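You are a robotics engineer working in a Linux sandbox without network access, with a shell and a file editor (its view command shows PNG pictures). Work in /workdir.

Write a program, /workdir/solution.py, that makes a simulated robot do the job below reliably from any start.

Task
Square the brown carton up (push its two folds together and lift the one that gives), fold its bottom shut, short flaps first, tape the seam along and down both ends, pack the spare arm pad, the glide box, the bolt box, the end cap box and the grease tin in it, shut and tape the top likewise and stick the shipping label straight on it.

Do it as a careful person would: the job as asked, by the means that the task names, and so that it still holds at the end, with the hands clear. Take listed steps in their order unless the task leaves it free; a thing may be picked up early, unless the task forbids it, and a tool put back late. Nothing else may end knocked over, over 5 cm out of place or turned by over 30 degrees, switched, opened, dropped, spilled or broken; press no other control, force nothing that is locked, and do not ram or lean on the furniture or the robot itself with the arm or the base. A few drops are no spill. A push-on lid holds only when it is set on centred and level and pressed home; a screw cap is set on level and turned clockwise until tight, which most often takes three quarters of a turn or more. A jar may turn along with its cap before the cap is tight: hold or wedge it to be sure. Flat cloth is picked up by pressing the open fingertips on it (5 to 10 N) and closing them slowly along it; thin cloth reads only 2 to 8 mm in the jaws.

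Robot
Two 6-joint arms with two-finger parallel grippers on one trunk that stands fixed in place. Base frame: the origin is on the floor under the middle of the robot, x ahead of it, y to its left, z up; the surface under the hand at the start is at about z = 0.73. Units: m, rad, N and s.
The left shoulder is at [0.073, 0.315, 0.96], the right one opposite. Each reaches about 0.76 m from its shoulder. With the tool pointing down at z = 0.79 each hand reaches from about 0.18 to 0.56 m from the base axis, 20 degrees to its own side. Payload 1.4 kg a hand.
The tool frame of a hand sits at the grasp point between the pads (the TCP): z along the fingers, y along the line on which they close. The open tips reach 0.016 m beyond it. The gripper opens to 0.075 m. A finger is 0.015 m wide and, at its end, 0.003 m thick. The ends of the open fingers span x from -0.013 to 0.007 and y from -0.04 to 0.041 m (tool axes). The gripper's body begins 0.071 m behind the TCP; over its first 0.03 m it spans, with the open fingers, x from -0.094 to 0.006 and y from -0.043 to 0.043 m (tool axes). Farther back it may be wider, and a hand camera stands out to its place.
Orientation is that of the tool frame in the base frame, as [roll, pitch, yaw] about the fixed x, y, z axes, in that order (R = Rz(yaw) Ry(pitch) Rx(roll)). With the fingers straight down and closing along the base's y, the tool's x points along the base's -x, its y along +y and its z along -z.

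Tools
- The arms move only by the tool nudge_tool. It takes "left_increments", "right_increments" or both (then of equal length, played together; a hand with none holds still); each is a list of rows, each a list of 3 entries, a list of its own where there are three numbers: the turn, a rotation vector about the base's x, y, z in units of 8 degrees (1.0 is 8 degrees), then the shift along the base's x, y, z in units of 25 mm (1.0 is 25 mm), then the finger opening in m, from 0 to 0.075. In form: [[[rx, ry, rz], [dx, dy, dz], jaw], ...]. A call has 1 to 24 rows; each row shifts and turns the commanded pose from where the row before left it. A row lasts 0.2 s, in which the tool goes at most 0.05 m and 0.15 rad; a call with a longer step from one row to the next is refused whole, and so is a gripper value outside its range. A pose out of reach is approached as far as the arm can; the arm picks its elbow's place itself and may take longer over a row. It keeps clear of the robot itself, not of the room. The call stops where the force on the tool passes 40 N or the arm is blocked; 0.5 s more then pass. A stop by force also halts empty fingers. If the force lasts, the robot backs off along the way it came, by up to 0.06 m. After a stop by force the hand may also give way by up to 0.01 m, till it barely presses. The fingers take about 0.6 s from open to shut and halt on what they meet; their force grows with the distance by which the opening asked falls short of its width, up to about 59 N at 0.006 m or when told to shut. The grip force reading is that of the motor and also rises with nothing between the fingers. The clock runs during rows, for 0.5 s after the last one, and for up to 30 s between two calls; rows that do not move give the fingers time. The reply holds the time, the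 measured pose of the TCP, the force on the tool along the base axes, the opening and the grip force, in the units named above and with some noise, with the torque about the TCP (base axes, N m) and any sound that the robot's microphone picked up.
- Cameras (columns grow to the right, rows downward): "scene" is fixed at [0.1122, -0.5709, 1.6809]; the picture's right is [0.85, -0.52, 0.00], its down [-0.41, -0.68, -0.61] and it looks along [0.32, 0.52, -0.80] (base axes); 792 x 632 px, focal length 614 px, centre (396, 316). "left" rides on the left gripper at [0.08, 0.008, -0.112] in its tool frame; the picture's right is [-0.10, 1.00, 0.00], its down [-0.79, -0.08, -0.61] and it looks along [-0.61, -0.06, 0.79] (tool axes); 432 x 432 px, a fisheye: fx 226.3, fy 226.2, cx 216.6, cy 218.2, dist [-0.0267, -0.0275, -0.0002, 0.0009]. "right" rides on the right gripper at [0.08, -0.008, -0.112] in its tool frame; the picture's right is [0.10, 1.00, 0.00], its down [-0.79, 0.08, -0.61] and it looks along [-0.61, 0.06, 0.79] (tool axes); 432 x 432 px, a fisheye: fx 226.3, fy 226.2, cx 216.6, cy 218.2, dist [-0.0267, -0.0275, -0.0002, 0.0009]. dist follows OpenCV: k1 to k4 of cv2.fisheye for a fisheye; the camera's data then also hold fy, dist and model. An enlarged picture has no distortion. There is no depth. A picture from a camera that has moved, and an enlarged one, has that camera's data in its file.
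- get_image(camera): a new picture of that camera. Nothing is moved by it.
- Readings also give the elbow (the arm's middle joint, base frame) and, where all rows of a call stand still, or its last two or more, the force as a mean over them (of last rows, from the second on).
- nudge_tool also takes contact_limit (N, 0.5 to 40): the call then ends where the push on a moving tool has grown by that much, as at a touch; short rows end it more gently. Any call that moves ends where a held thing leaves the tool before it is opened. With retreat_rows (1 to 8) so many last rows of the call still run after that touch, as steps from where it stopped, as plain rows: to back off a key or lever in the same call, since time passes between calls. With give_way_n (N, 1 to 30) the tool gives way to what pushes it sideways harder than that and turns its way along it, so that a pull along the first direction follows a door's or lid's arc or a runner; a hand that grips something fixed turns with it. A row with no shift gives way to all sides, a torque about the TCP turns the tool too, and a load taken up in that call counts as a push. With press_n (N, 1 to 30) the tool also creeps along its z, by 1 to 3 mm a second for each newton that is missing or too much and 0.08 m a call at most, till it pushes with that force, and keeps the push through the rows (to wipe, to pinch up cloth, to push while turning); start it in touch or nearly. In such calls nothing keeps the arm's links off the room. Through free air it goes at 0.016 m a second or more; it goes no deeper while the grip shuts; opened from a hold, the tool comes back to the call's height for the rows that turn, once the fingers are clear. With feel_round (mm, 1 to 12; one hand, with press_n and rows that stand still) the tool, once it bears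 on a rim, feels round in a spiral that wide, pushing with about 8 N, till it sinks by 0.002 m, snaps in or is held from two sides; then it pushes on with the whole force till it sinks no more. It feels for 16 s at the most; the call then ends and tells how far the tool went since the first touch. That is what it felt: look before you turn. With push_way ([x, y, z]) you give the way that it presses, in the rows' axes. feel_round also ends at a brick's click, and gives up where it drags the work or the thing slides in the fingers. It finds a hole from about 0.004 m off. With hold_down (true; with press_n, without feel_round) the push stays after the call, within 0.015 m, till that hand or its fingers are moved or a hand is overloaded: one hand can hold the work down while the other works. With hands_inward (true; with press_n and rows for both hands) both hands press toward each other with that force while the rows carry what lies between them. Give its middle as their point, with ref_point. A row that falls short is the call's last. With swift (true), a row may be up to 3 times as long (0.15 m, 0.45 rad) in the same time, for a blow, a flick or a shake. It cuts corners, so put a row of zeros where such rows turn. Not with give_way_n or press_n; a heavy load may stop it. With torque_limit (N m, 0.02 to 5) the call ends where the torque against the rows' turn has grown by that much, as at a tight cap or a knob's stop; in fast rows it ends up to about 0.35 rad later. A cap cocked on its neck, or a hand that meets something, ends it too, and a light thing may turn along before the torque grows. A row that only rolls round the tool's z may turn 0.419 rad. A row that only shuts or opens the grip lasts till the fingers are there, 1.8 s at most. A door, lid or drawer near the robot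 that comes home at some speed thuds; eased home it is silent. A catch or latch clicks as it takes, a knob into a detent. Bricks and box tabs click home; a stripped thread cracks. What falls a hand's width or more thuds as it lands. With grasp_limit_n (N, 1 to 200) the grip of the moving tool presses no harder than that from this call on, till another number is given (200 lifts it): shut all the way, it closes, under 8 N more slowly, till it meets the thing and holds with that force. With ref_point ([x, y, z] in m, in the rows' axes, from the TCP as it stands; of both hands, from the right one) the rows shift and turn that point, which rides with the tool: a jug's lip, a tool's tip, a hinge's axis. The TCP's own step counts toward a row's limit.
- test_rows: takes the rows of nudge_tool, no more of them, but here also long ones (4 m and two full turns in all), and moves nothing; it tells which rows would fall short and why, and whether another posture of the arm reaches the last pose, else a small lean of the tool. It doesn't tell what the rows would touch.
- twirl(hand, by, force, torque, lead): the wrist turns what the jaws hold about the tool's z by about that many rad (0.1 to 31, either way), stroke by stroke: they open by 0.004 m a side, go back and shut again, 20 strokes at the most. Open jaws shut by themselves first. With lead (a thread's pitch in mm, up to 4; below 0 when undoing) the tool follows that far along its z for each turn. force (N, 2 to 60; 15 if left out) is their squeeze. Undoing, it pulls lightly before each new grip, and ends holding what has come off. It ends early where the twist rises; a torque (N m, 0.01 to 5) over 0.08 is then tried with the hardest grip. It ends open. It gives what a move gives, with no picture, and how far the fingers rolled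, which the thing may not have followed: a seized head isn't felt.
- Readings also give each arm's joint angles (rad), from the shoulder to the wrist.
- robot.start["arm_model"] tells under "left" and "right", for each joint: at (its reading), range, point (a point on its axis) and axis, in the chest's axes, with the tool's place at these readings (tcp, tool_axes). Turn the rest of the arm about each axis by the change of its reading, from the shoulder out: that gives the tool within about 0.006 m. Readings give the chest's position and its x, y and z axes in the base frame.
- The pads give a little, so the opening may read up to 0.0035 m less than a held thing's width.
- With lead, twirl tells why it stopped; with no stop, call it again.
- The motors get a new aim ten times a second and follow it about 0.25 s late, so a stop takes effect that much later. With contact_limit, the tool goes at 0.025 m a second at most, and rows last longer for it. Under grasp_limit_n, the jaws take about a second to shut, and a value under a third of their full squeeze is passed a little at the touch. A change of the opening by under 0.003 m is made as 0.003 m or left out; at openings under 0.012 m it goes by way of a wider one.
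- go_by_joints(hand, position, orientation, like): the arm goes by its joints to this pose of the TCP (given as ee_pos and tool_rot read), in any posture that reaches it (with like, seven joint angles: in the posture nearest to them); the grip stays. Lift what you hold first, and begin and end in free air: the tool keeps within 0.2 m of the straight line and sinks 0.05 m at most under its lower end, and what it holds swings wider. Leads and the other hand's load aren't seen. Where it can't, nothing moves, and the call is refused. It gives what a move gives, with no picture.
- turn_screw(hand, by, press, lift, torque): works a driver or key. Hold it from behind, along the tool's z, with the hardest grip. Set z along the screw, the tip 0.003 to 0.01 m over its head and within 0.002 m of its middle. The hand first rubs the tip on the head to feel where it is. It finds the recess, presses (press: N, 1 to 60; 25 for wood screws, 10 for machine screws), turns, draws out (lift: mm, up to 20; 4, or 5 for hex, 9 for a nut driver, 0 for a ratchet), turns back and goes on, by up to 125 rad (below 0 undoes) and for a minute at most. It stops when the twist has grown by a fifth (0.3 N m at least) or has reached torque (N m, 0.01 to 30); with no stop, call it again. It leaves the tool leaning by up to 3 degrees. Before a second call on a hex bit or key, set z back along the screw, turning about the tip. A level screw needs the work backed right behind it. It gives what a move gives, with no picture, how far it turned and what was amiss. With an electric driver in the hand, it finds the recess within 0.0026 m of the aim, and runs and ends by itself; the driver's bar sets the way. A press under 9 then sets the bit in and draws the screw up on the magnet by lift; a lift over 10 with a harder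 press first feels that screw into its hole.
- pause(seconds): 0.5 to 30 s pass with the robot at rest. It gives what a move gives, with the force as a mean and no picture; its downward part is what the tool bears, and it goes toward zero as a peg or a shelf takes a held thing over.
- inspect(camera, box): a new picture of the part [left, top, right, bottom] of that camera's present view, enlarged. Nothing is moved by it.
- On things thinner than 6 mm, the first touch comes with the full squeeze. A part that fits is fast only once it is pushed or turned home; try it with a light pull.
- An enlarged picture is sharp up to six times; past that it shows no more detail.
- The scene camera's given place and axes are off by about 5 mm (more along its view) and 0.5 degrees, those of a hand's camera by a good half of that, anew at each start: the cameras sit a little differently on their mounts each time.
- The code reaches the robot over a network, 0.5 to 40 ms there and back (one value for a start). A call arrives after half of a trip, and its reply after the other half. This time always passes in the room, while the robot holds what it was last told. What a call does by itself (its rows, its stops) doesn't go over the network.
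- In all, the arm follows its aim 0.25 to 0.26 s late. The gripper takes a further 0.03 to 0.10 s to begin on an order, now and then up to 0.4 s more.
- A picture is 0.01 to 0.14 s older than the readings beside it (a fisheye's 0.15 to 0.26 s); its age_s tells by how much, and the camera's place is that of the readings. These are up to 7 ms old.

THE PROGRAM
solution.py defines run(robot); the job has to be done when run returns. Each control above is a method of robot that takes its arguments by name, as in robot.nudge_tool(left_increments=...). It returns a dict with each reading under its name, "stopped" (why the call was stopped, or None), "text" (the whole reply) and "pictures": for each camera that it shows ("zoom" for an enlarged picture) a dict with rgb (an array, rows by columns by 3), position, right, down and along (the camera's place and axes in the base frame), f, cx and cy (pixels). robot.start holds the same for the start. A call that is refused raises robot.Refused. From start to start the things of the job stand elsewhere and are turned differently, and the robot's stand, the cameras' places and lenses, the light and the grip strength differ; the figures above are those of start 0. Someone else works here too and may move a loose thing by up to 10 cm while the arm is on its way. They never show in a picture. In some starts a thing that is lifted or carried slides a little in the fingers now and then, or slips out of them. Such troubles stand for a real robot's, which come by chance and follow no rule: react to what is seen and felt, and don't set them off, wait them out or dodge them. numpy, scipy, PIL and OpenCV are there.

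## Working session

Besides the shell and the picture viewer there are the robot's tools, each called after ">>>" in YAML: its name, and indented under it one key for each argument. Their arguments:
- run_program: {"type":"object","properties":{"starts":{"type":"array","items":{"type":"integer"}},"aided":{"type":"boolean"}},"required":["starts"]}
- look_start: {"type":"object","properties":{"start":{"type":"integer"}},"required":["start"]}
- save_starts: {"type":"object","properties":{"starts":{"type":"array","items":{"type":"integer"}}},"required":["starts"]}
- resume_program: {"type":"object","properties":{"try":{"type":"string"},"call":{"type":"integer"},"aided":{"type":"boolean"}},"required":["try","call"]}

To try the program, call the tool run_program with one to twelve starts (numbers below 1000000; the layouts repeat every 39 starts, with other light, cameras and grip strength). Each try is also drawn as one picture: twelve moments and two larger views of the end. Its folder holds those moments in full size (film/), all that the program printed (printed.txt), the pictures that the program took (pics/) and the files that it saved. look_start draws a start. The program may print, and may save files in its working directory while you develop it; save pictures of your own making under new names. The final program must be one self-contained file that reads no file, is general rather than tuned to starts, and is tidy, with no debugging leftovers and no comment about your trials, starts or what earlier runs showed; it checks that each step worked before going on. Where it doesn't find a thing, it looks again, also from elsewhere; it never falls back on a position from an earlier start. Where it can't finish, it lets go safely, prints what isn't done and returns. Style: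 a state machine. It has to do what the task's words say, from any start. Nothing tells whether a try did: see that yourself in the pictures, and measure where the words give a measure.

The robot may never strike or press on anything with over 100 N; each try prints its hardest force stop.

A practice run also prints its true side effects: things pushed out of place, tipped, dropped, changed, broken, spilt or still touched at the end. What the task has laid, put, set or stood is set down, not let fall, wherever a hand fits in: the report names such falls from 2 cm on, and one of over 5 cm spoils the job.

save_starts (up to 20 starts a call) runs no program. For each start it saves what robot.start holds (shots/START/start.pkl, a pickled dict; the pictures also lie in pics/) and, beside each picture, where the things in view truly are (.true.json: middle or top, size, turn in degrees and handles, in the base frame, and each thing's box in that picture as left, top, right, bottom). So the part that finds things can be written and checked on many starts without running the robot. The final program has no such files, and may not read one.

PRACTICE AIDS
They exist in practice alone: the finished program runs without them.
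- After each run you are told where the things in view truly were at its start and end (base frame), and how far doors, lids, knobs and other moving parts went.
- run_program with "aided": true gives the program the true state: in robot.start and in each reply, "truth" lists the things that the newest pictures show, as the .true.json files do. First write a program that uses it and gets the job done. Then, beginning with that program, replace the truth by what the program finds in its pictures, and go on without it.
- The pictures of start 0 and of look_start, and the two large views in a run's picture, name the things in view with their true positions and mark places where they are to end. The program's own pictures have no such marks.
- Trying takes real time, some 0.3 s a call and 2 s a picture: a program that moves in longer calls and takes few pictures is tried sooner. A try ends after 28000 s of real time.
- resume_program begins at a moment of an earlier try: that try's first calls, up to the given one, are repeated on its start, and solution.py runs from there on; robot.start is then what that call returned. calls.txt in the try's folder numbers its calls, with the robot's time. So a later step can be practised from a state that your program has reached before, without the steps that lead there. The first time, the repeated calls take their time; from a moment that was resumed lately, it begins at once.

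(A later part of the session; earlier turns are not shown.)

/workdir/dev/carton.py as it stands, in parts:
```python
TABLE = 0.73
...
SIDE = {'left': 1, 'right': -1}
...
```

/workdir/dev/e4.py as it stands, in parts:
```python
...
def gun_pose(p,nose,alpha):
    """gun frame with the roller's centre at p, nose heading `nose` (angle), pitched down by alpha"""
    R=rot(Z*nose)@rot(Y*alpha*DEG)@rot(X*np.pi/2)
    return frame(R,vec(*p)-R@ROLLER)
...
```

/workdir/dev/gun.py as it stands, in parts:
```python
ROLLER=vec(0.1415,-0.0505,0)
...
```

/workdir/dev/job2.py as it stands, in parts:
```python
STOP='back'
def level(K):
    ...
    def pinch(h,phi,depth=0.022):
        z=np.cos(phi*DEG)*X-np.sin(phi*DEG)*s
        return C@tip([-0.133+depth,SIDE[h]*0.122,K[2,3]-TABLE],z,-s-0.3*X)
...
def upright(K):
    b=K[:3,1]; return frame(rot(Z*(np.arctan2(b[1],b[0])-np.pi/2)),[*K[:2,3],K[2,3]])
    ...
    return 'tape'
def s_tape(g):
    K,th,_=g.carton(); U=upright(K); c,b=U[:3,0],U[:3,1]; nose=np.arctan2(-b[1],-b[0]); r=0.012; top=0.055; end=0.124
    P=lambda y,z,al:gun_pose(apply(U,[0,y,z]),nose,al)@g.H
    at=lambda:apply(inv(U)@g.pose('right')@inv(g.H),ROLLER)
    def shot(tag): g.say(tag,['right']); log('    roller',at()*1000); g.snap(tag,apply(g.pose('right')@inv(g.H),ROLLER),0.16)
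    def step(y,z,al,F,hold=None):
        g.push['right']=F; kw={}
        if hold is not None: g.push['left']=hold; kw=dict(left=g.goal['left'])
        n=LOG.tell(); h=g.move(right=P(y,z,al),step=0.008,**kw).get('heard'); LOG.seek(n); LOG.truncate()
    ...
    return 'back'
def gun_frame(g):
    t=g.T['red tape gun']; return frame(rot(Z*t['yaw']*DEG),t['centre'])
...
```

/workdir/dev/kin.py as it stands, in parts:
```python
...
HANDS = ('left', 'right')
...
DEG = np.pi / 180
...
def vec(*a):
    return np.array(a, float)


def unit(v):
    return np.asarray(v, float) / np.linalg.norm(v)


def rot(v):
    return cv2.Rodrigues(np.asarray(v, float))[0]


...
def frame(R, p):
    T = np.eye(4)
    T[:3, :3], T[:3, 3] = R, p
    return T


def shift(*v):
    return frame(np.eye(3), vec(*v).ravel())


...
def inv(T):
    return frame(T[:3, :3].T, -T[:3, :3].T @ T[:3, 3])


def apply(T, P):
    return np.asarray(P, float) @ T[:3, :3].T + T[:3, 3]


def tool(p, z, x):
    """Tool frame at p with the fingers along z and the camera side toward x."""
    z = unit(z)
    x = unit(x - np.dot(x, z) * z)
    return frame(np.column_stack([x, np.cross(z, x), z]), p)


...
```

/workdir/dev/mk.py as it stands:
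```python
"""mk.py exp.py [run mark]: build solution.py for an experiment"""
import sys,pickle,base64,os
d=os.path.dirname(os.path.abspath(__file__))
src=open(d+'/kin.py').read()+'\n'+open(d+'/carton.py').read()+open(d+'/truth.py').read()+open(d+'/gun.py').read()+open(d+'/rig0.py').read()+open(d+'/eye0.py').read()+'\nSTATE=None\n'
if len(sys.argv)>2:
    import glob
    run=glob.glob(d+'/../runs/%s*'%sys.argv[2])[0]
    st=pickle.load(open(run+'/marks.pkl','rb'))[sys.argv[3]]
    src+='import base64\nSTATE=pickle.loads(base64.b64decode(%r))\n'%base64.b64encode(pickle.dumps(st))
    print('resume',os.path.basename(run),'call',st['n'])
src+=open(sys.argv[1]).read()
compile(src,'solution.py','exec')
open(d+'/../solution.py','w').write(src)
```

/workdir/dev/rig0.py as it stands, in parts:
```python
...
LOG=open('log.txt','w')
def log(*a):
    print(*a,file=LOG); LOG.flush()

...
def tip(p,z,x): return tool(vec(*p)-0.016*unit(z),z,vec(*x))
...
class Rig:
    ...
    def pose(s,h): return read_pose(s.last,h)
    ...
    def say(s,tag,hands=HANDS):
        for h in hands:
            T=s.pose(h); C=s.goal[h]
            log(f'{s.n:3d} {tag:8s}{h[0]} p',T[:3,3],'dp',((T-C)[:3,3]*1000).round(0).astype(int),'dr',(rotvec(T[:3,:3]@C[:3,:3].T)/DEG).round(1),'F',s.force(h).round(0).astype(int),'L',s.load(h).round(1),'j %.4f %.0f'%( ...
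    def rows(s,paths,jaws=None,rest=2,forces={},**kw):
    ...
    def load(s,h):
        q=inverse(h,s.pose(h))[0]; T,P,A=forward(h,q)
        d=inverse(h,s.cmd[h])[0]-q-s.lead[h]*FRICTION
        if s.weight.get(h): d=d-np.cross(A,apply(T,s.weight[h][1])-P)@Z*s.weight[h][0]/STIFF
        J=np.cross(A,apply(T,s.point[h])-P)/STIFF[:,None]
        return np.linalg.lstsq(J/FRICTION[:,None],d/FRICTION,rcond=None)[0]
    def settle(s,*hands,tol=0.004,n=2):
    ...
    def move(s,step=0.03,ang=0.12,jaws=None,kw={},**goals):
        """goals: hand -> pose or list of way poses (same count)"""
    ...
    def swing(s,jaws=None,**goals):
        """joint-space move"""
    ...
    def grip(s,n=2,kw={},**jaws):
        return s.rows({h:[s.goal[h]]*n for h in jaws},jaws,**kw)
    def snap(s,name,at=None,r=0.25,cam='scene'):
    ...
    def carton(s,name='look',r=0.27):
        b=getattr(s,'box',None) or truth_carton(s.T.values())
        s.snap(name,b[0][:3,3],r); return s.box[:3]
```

```bash
cd /workdir; grep ' s[0-9]' runs/039*/log.txt runs/038*/log.txt | cut -c1-190 | sed 's/K .*open//' | head -24; python3 - <<'E'
import pickle,glob
for f in sorted(glob.glob('/workdir/runs/039*/s0[5-7]*.pkl')):
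    d=pickle.load(open(f,'rb')); print(f[-16:],round(d['last']['clock']),[(t['name'][13:],t['now']) for t in d['truth'] if 'bottom' in t['name']])
E
```

```text
runs/039_start5/log.txt:     s01_look  85 bot:0/-2/1/1 top:0/0/0/-0
runs/039_start5/log.txt:     s02_bend  88 bot:-2/139/1/138 top:0/0/0/-0
runs/039_start5/log.txt:     s03_bend  88 bot:-2/138/1/138 top:0/0/0/-0
runs/039_start5/log.txt:     s04_bend  88 bot:-1/139/1/138 top:0/0/0/-0
runs/039_start5/log.txt:     s05_bend  88 bot:-1/152/1/138 top:0/0/0/-0
runs/039_start5/log.txt:     s06_held  88 bot:-1/154/1/138 top:0/0/0/-0
runs/039_start5/log.txt:     s07_rest  88 bot:-2/96/-1/96 top:0/0/0/-0
runs/039_start5/log.txt:     s08_look  88 bot:-2/96/-1/96 top:0/0/0/-0
runs/039_start5/log.txt:     s09_before  88 bot:-2/96/-1/96 top:1/0/1/-0
runs/039_start5/log.txt:     s10_f30  88 bot:12/96/13/95 top:1/0/1/-0
runs/038_start5/log.txt:     s01_look  71 bot:0/0/1/-0 top:0/0/0/-0
runs/038_start5/log.txt:     s02_before  69 bot:0/0/2/-0 top:0/0/0/-0
runs/038_start5/log.txt:     s03_in  69 bot:0/0/2/-0 top:0/0/0/-0
runs/038_start5/log.txt:     s04_pinch  69 bot:0/0/2/1 top:0/0/0/-0
runs/038_start5/log.txt:     s05_up  87 bot:0/-0/2/3 top:0/0/0/-0
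runs/038_start5/log.txt:     s06_regrip  89 bot:0/1/2/2 top:0/0/0/-0
runs/038_start5/log.txt:     s07_regrip  88 bot:0/0/1/1 top:0/0/0/-0
runs/038_start5/log.txt:     s08_erect  85 bot:0/0/1/1 top:0/0/0/-0
runs/038_start5/log.txt:     s09_let  85 bot:0/-2/1/1 top:0/0/0/-0
runs/038_start5/log.txt:     s10_clear  85 bot:0/-2/1/1 top:0/0/0/-0
runs/038_start5/log.txt:     s11_look  85 bot:0/-2/1/1 top:0/0/0/-0
runs/038_start5/log.txt:     s12_held  88 bot:-1/138/1/134 top:0/0/0/-0
runs/038_start5/log.txt:     s13_rest  88 bot:-1/84/-1/83 top:0/0/0/-0
runs/038_start5/log.txt:     s14_look  88 bot:-1/84/-1/83 top:0/0/0/-0
rt5/s05_bend.pkl 130 [('left bottom flap', 151.6), ('right bottom flap', 137.8), ('front bottom flap', -1.2)]
rt5/s06_held.pkl 160 [('left bottom flap', 153.9), ('right bottom flap', 138.2), ('front bottom flap', -1.2)]
rt5/s07_rest.pkl 163 [('right bottom flap', 95.8), ('left bottom flap', 95.6), ('front bottom flap', -1.5), ('back bottom flap', -1.4)]
```

```bash
cd /workdir
python3 - <<'E'
s=open('/workdir/dev/job2.py').read()
a=s.index("def s_tape(g):"); b=s.index("def gun_frame(g):")
s=s[:a]+'''def true_gun(g):
    G=g.pose('right')@inv(g.H); g.snap('gun',G[:3,3],0.2); t=g.T['red tape gun']
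    a,b=unit(G[:3,:3]@vec(-0.094,-0.015,0)),unit(vec(*t['handles'][0])-t['centre']); G=frame(rot(np.cross(a,b))@G[:3,:3],t['centre'])
    H=inv(G)@g.pose('right'); log('    gun moved',(apply(inv(H),ROLLER)-apply(inv(g.H),ROLLER))*1000); g.H=H; g.point['right']=apply(inv(H),ROLLER)
def s_tape(g):
    K,th,_=g.carton(); U=upright(K); c,b=U[:3,0],U[:3,1]; nose=np.arctan2(-b[1],-b[0]); r=0.012; top=0.055; end=0.124
    P=lambda y,z,al:gun_pose(apply(U,[0,y,z]),nose,al)@g.H
    at=lambda:apply(inv(U)@g.pose('right')@inv(g.H),ROLLER)
    def step(y,z,al,F,hold=None):
        g.push['right']=F; kw={}
        if hold is not None: g.push['left']=hold; kw=dict(left=g.goal['left'])
        n=LOG.tell(); h=g.move(right=P(y,z,al),step=0.008,**kw).get('heard'); LOG.seek(n); LOG.truncate()
        log('  ',(at()*1000).round(0),(U[:3,:3].T@g.load('right')).round(1),h or ''); return h or ''
    g.move(right=shift(0,0,0.08)@g.goal['right']); g.swing(right=[shift(0,-0.05,0)@P(-end-0.05,0.12,60),P(-end-0.05,0.09,85)]); g.move(right=P(-end-r-0.035,0.02,88)); true_gun(g)
    g.move(right=P(-end-r-0.01,0.001,88)); g.settle('right')
    for f in (3,6): step(-end-r,0.001,88,f*b,-13*Z-0.5*f*b)
    for z in (0.023,0.045): step(-end-r,z,88,6*b+1*Z)
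    step(-end-r,top+0.004,88,1*b,-13*Z); step(-end-0.006,top+r+0.002,86,0*b); step(-end+0.012,top+r+0.002,84,0*b)
    Ys=np.linspace(-0.11,0.11,12)
    for y in Ys[:6]: step(y,top+r,82,-7*Z+1*b)
    L=lambda z:U@tip([0.06,0.08,top+z],[-np.tan(35*DEG),-np.tan(55*DEG),-1],Y)
    g.push['left']=0*Z; g.move(left=shift(*(0.02*b+0.03*Z))@g.goal['left']); g.move(left=L(0.03),jaws=dict(left=0)); g.move(left=L(0.003),step=0.01); g.push['left']=-12*Z; g.move(left=L(0.003))
    for y in Ys[6:]:
        step(y,top+r,np.interp(y,[0,0.12],[78,32]),-7*Z+1*b)
        if 0.06<y<0.08: true_gun(g)
    step(0.114,top+r,30,0*Z); step(end+0.006,top+r+0.002,28,0*Z); step(end+r+0.002,top+0.002,26,0*Z); step(end+r+0.002,top-0.016,25,0*Z)
    for f in (3,6): step(end+r,top-0.016,25,-f*b,-12*Z+0.5*f*b)
    for z in (0.017,-0.003): step(end+r,z,25,-6*b-1*Z)
    for al in range(40,71,4):
        if 'snap' in step(end+r,-0.003,al,-5*b): break
    step(end+r+0.03,-0.003,40,0*b,-12*Z)
    g.push['left']=0*Z; g.move(left=L(0.04)); g.swing(left=tool([0.38,0.36,0.98],[0.2,0,-1],-X)); g.move(right=[P(end+r+0.03,0.12,40),P(0,0.13,50),shift(0,-0.2,0)@P(-0.12,0.13,60)]); g.snap('all',K[:3,3],0.15)
    return 'park'
def s_park(g):
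    G=frame(rot(Z*65*DEG),[0.44,-0.408,0.771]); up=lambda d:shift(0,0,d)@G@g.H
    g.swing(right=up(0.13)); true_gun(g); g.move(right=up(0.03)); true_gun(g); g.move(right=up(-0.002),step=0.01); g.weight['right']=None; g.point['right']=vec(0,0,0.014); g.grip(n=3,right=0.06); g.move(right=up(0.08))
    g.swing(right=tool([0.42,-0.3,0.98],[0.3,0,-1],-X),jaws=dict(right=0))
    return 'drag'
def s_drag(g):
    K,th,_=g.carton(); U=upright(K); yaw=np.arctan2(U[1,0],U[0,0]); goal=vec(0.47,0.0,U[2,3])
    def tips(u,dz=0.003):
        V=frame(rot(Z*yaw*(1-u)),U[:3,3]+u*(goal-U[:3,3]))
        return {h:tip(apply(V,[0,SIDE[h]*0.075,0.055+dz]),[0.55,-SIDE[h]*0.55,-1],-X) for h in HANDS}
    g.move(**tips(0,0.04),jaws=dict(left=0,right=0)); g.move(step=0.012,**tips(0)); g.push['left']=g.push['right']=-5*Z; g.move(**tips(0))
    g.rows({h:[tips(u)[h] for u in np.linspace(0,1.1,14)] for h in HANDS}); g.say('dragged'); g.push['left']=g.push['right']=0*Z; g.move(**tips(1.1,0.04)); g.carton('dragged')
    return 'flip'
def s_flip(g):
    K,th,_=g.carton(); U=upright(K); yaw=np.arctan2(U[1,0],U[0,0]); lam=35*DEG; goal=vec(0.55,0,0)
    def hands(rho,out,dz=0):
        u=rho/90; a=rho*DEG; V=frame(rot(Z*yaw*(1-u))@rot(Y*a),[*(U[:2,3]+u*(goal[:2]-U[:2,3])),TABLE+0.137*np.cos(a)+0.089*np.sin(a)+dz])
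        return {h:V@tip([0,SIDE[h]*(0.128+out),0],[np.sin(lam),-SIDE[h]*np.cos(lam),0],-X) for h in HANDS},{h:-SIDE[h]*6*V[:3,1] for h in HANDS}
    g.swing(**{h:[shift(0,0,0.09)@hands(0,0.05)[0][h],hands(0,0.025)[0][h]] for h in HANDS},jaws=dict(left=0.055,right=0.055)); g.settle(*HANDS); g.carton('beside')
    g.move(step=0.008,**hands(0,0)[0]); g.push.update(hands(0,0)[1]); g.move(**hands(0,0)[0]); g.say('squeeze'); g.carton('squeeze')
    for part in ([(0,0.008),(0,0.015)]+[(r,0.018) for r in range(5,46,5)],[(r,0.018) for r in range(50,91,5)],[(90,0.01),(90,0.003),(90,-0.002)]):
        W=[hands(r,0,dz) for r,dz in part]; g.rows({h:[w[0][h] for w in W] for h in HANDS},forces={h:[w[1][h] for w in W] for h in HANDS}); g.say('turn'); g.carton('turn')
    g.push['left']=g.push['right']=0*Z; g.move(**hands(90,0.02)[0]); g.move(**hands(90,0.03,0.12)[0]); g.carton('lying')
    return 'pinch2'
'''+s[b:]
s=s.replace("STOP='back'","STOP='pinch2'")
open('/workdir/dev/job2.py','w').write(s)
E
python3 dev/mk.py dev/job2.py 044 tape
```

```text
resume 044_start5 call 149
```

>>> resume_program:
  try: "044_start5"
  call: 149
  aided: true

```text
start 5: the program ran to its end; ended at 381 s after 85 calls; force stops 4, the hardest at 40 N; side effects: none; picture: runs/050_start5/film.png
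truly, at the start (base frame, m): brown carton middle [0.44, 0.025, 0.732], turned -90.0 degrees; spare arm pad middle [0.52, 0.318, 0.754], turned 90.0 degrees; brown carton inside top [0.395, 0.025, 0.818], turned -90.0 degrees; glide box middle [0.73, 0.278, 0.761], turned 90.0 degrees; bolt box middle [0.635, 0.273, 0.757], turned 90.0 degrees; end cap box middle [0.73, 0.373, 0.759], turned 180.0 degrees; grease tin middle [0.625, 0.368, 0.757], turned 90.0 degrees; shipping label middle [0.535, -0.515, 0.817], turned -90.0 degrees; brown carton back bottom flap middle [0.346, -0.145, 0.742], turned to 0.0 degrees (shut 90.0, open 0.0); brown carton front bottom flap middle [0.346, 0.025, 0.732], turned to 0.0 degrees (shut 90.0, open 0.0); brown carton back wall middle [0.44, -0.145, 0.742], turned to 178.0 degrees (shut 90.0, open 0.0); brown carton left bottom flap middle [0.35, 0.06, 0.739], turned to 0.0 degrees (shut 90.0, open 0.0); brown carton left wall middle [0.44, 0.06, 0.739], turned to 2.0 degrees (shut 90.0, open 0.0); brown carton back top flap middle [0.534, -0.145, 0.742], turned to 0.0 degrees (shut 90.0, open 0.0); brown carton front top flap middle [0.534, 0.025, 0.732], turned to 0.0 degrees (shut 90.0, open 0.0); brown carton left top flap middle [0.53, 0.06, 0.739], turned to 0.0 degrees (shut 90.0, open 0.0)
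truly, at the end (base frame, m): brown carton middle [0.347, -0.014, 0.866], turned -85.0 degrees; spare arm pad middle [0.52, 0.318, 0.754], turned 90.0 degrees; brown carton inside top [0.434, -0.006, 0.911], turned -85.0 degrees; glide box middle [0.73, 0.278, 0.761], turned 90.0 degrees; bolt box middle [0.635, 0.273, 0.757], turned 90.0 degrees; end cap box middle [0.73, 0.373, 0.759], turned 180.0 degrees; grease tin middle [0.625, 0.368, 0.757], turned 90.0 degrees; shipping label middle [0.535, -0.515, 0.817], turned -90.0 degrees; brown carton right wall middle [0.445, -0.129, 0.866], turned to 89.2 degrees (shut 90.0, open 0.0); brown carton right bottom flap middle [0.441, -0.085, 0.913], turned to 90.4 degrees (shut 90.0, open 0.0); brown carton left wall middle [0.424, 0.114, 0.866], turned to 89.2 degrees (shut 90.0, open 0.0); brown carton left bottom flap middle [0.427, 0.071, 0.911], turned to 93.5 degrees (shut 90.0, open 0.0); brown carton back bottom flap middle [0.478, -0.004, 0.917], turned to 90.1 degrees (shut 90.0, open 0.0); brown carton back wall middle [0.521, -0.001, 0.866], turned to 90.8 degrees (shut 90.0, open 0.0); brown carton right top flap middle [0.445, -0.129, 0.777], turned to 0.0 degrees (shut 90.0, open 0.0); brown carton left top flap middle [0.424, 0.114, 0.777], turned to 0.6 degrees (shut 90.0, open 0.0)
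truly, parts that move: brown carton back bottom flap turns from 90 (shut) to 0 (open) degrees: 0 at the start, 0 to 90.1 on the way, 90.1 at the end; brown carton front bottom flap turns from 90 (shut) to 0 (open) degrees: 0 at the start, 0 to 90.5 on the way, 90.3 at the end; brown carton back wall turns from 90 (shut) to 0 (open) degrees: 178 at the start, 90.8 to 178 on the way, 90.8 at the end; brown carton left bottom flap turns from 90 (shut) to 0 (open) degrees: 0 at the start, 0 to 94 on the way, 93.5 at the end; brown carton left wall turns from 90 (shut) to 0 (open) degrees: 2 at the start, 2 to 89.2 on the way, 89.2 at the end; brown carton back top flap turns from 90 (shut) to 0 (open) degrees: 0 at the start, 0 to 15.8 on the way, 13.3 at the end; brown carton front top flap turns from 90 (shut) to 0 (open) degrees: 0 at the start, 0 to 1.4 on the way, 1.4 at the end; brown carton left top flap turns from 90 (shut) to 0 (open) degrees: 0 at the start, 0 to 0.6 on the way, 0.6 at the end
```

```bash
cd /workdir; dev/v 4 0.45 's*_{all,dragged,beside,squeeze,turn,lying,abort}.png 2>/dev/null' | grep -v '_gun\|_look'
```

```text
/workdir/runs/050_start5
   unreachable right 2 [-0.649  0.608  0.972  1.606  0.205  1.354]
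   unreachable right 0 [-0.615  0.586  0.995  1.549  0.218  1.274]
    gun moved [-0.686  3.633 17.103]
   [  -4. -133.   -2.] [ 0.7  2.8 -0.3] 
   [  -3. -129.   -1.] [0.1 5.6 0.3] 
   [  -1. -129.   18.] [-1.2  5.6  2. ] rip
   [  -0. -128.   45.] [-1.1  5.5  1.7] rip
   [   2. -121.   70.] [-0.7 -0.1 -0.3] 
   [  -1. -131.   71.] [-0.3  0.   0.5] 
   [  -2. -113.   72.] [0.  0.1 0.2] 
   [  -5. -101.   68.] [ 0.6  0.7 -7.4] rip
   [ -6. -83.  68.] [-0.2  0.8 -6.3] rip
   [ -6. -63.  68.] [ 0.2  0.7 -6.8] rip
   [ -6. -44.  67.] [ 0.3  0.8 -7.2] rip
   [ -5. -25.  68.] [-0.1  0.8 -6.4] rip
   [-6. -5. 68.] [ 0.2  0.8 -6.8] rip
   [-5. 20. 67.] [-0.1  0.4 -6.5] rip
   [-4. 38. 67.] [ 0.4  0.3 -7.1] rip
   [-5. 56. 65.] [ 0.1  0.6 -6.4] rip
   [-5. 76. 64.] [ 0.9  0.  -7.1] rip
    gun moved [ 5.257 -9.321 -2.466]
   [-3. 93. 67.] [ 0.5  0.5 -6.6] rip
   [ -2. 114.  67.] [ 0.8  0.3 -6.6] rip
   [ -1. 115.  74.] [ 0.5 -0.6 -0.1] 
   [ -3. 129.  73.] [ 0.5 -0.4  0.2] 
   [ -0. 137.  64.] [-0.1  0.1  0.4] 
   [  0. 138.  45.] [ 0.  -0.2  0.2] 
   [ -6. 128.  50.] [ 0.3 -2.6 -0.3] 
   [ -7. 126.  50.] [ 0.1 -5.4 -0.2] rip
   [ -8. 126.  27.] [ 0.5 -5.6 -1.2] rip
   [ -8. 127.   8.] [ 0.5 -5.7 -1.3] rip
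   [ -5. 125.   4.] [ 0.3 -5.  -1.4] 
   [ -2. 125.   4.] [-0.6 -4.2 -0.7] 
   [ -3. 125.   4.] [ 0.4 -5.  -2.1] snap
   [ -1. 166.   1.] [ 0.  -0.3 -0.2] 
     s04_all K [ 0.457 -0.024  0.866] a[-0.  0. -1.] b[-0.77  0.64  0.  ] open 89 bot:90/94/90/91 top:2/-0/2/-0
MARK park call 200
    gun moved [-2.437  2.848 24.922]
    gun moved [ 0.63  -2.279  2.297]
MARK drag call 210
215 dragged l p [0.451 0.079 0.93 ] dp [-20  -5  -6] dr [-0.8  4.1 -1.2] F [-10   1   4] L [ 2.3  1.2 -4.9] j 0.0002 0
215 dragged r p [ 0.466 -0.086  0.937] dp [ 8 -7  0] dr [-0.9 -1.6 -1.5] F [9 1 4] L [-2.3  0.  -3. ] j 0.0000 40
     s08_dragged K [ 0.468 -0.012  0.866] a[-0.  0. -1.] b[-0.22  0.98  0.  ] open 89 bot:90/94/90/91 top:1/-0/2/-0
MARK flip call 218
   unreachable left 8 [ 0.016  0.688  2.653 -1.77  -0.752 -1.571]
   ! 220 nudge_tool {'stopped': 'stopped in row 13 (left hand): the force on the tool passed its limit at 40 N (the readings are from after the stop); the commanded pose is now the measured one', 'stopped in row 13 (left
     s10_beside K [0.429 0.035 0.887] a[ 0.01 -0.2  -0.98] b[-0.07  0.98 -0.2 ] open 89 bot:90/94/90/91 top:1/-0/2/-0
   unreachable left 0 [ 0.022  0.576  2.576 -1.556 -0.698 -1.664]
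   ! 222 nudge_tool {'stopped': 'stopped in row 7 (left hand): the force on the tool passed its limit at 40 N (the readings are from after the stop); the commanded pose is now the measured one', 'stopped in row 7 (left h
   unreachable left 0 [-0.043  0.654  2.554 -1.629 -0.649 -1.689]
   ! 223 nudge_tool {'stopped': 'stopped in row 5 (left hand): the force on the tool passed its limit at 40 N (the readings are from after the stop); the commanded pose is now the measured one', 'stopped in row 5 (left h
223 squeeze l p [0.473 0.138 0.944] dp [0 0 0] dr [0. 0. 0.] F [3 0 3] L [0. 0. 0.] j 0.0540 0
223 squeeze r p [ 0.492 -0.16   0.89 ] dp [0 0 0] dr [0. 0. 0.] F [ 3  0 -5] L [0. 0. 0.] j 0.0553 0
     s11_squeeze K [0.438 0.005 0.866] a[-0.  0. -1.] b[-0.07  1.    0.  ] open 89 bot:90/94/90/91 top:1/-0/2/-0
   unreachable left 0 [-0.116  0.89   2.584 -1.903 -0.62  -1.571]
   ! 225 nudge_tool {'stopped': 'stopped in row 4 (left hand): the force on the tool passed its limit at 40 N (the readings are from after the stop); the commanded pose is now the measured one', 'stopped in row 4 (left h
225 turn    l p [0.474 0.137 0.944] dp [0 0 0] dr [0. 0. 0.] F [2 0 2] L [0. 0. 0.] j 0.0542 0
225 turn    r p [ 0.49  -0.151  0.895] dp [0 0 0] dr [0. 0. 0.] F [ 0  0 -1] L [0. 0. 0.] j 0.0553 0
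     s12_turn K [0.44  0.005 0.866] a[-0. -0. -1.] b[-0.07  1.   -0.  ] open 89 bot:90/94/90/91 top:1/-0/2/-0
227 turn    l p [0.555 0.126 0.929] dp [  5 -15  83] dr [-16.2  -1.7  -0.6] F [-6  1 14] L [  5.2  -6.2 -13.4] j 0.0544 0
227 turn    r p [ 0.552 -0.14   0.848] dp [2 1 1] dr [-0.3  0.5  0.2] F [-9 -4  2] L [ 1.8  6.4 -0.3] j 0.0553 0
     s13_turn K [0.466 0.    0.869] a[-0.08 -0.   -1.  ] b[-0.04  1.    0.  ] open 89 bot:90/94/90/91 top:1/-0/14/-0
229 turn    l p [0.555 0.126 0.926] dp [  5 -15 100] dr [-20.   -0.8  -0.5] F [-7  2 18] L [  8.4  -7.7 -16.6] j 0.0544 0
229 turn    r p [ 0.553 -0.141  0.831] dp [3 1 5] dr [-0.4  0.1  0.3] F [-3 -5  3] L [ 2.1  6.5 -0.4] j 0.0553 0
     s14_turn K [0.467 0.    0.867] a[-0.07 -0.   -1.  ] b[-0.04  1.    0.  ] open 89 bot:90/94/90/90 top:1/-0/16/-0
     s15_lying K [ 0.434 -0.007  0.866] a[-0.  0. -1.] b[-0.09  1.    0.  ] open 89 bot:90/94/90/90 top:1/1/16/-0
MARK pinch2 call 234
```

View /workdir/view/m.png

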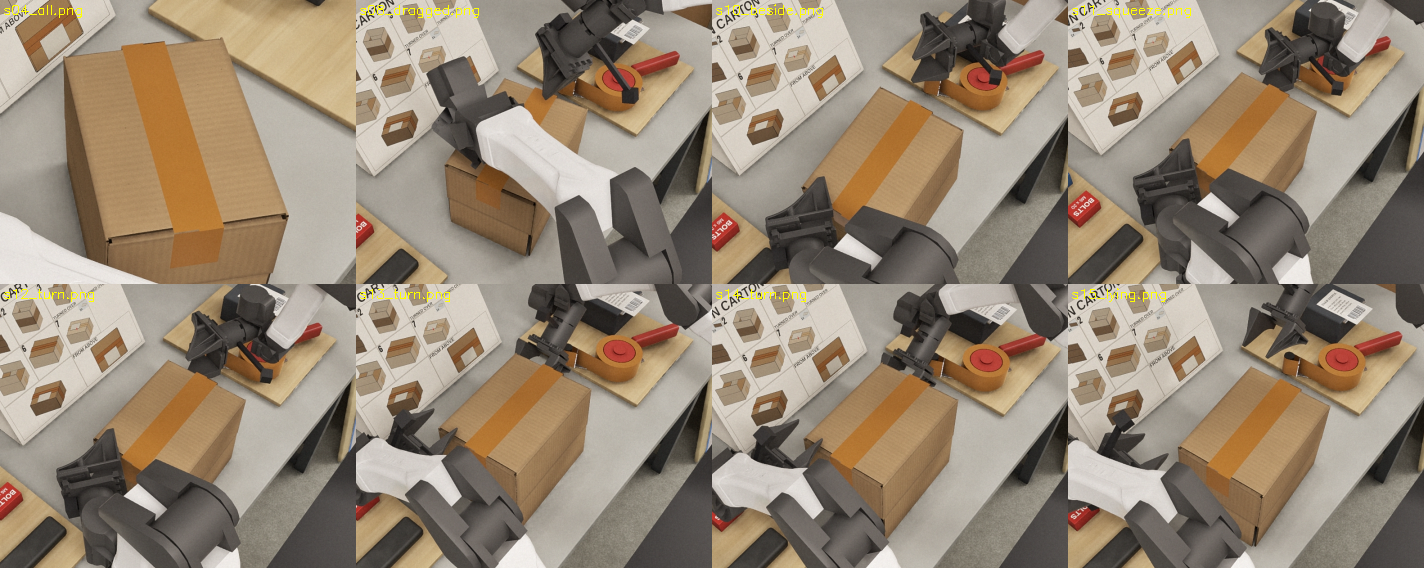

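```bash
cd /workdir; ls; ls dev
```

```text
dev
pics
runs
shots
solution.py
start0
view
body.py
carton.py
e1.py
e10.py
e11.py
e12.py
e13.py
e14.py
e2.py
e3.py
e4.py
e5.py
e6.py
e7.py
e8.py
e9.py
eye0.py
fit1.py
fit2.py
gun.py
job0.py
job1.py
job2.py
kin.py
l
mk.py
montage.py
ov.py
rig0.py
scan1.py
scan2.py
scan3.py
scan4.py
scan5.py
scan6.py
scan7.py
scan8.py
scan9.py
truth.py
v
```

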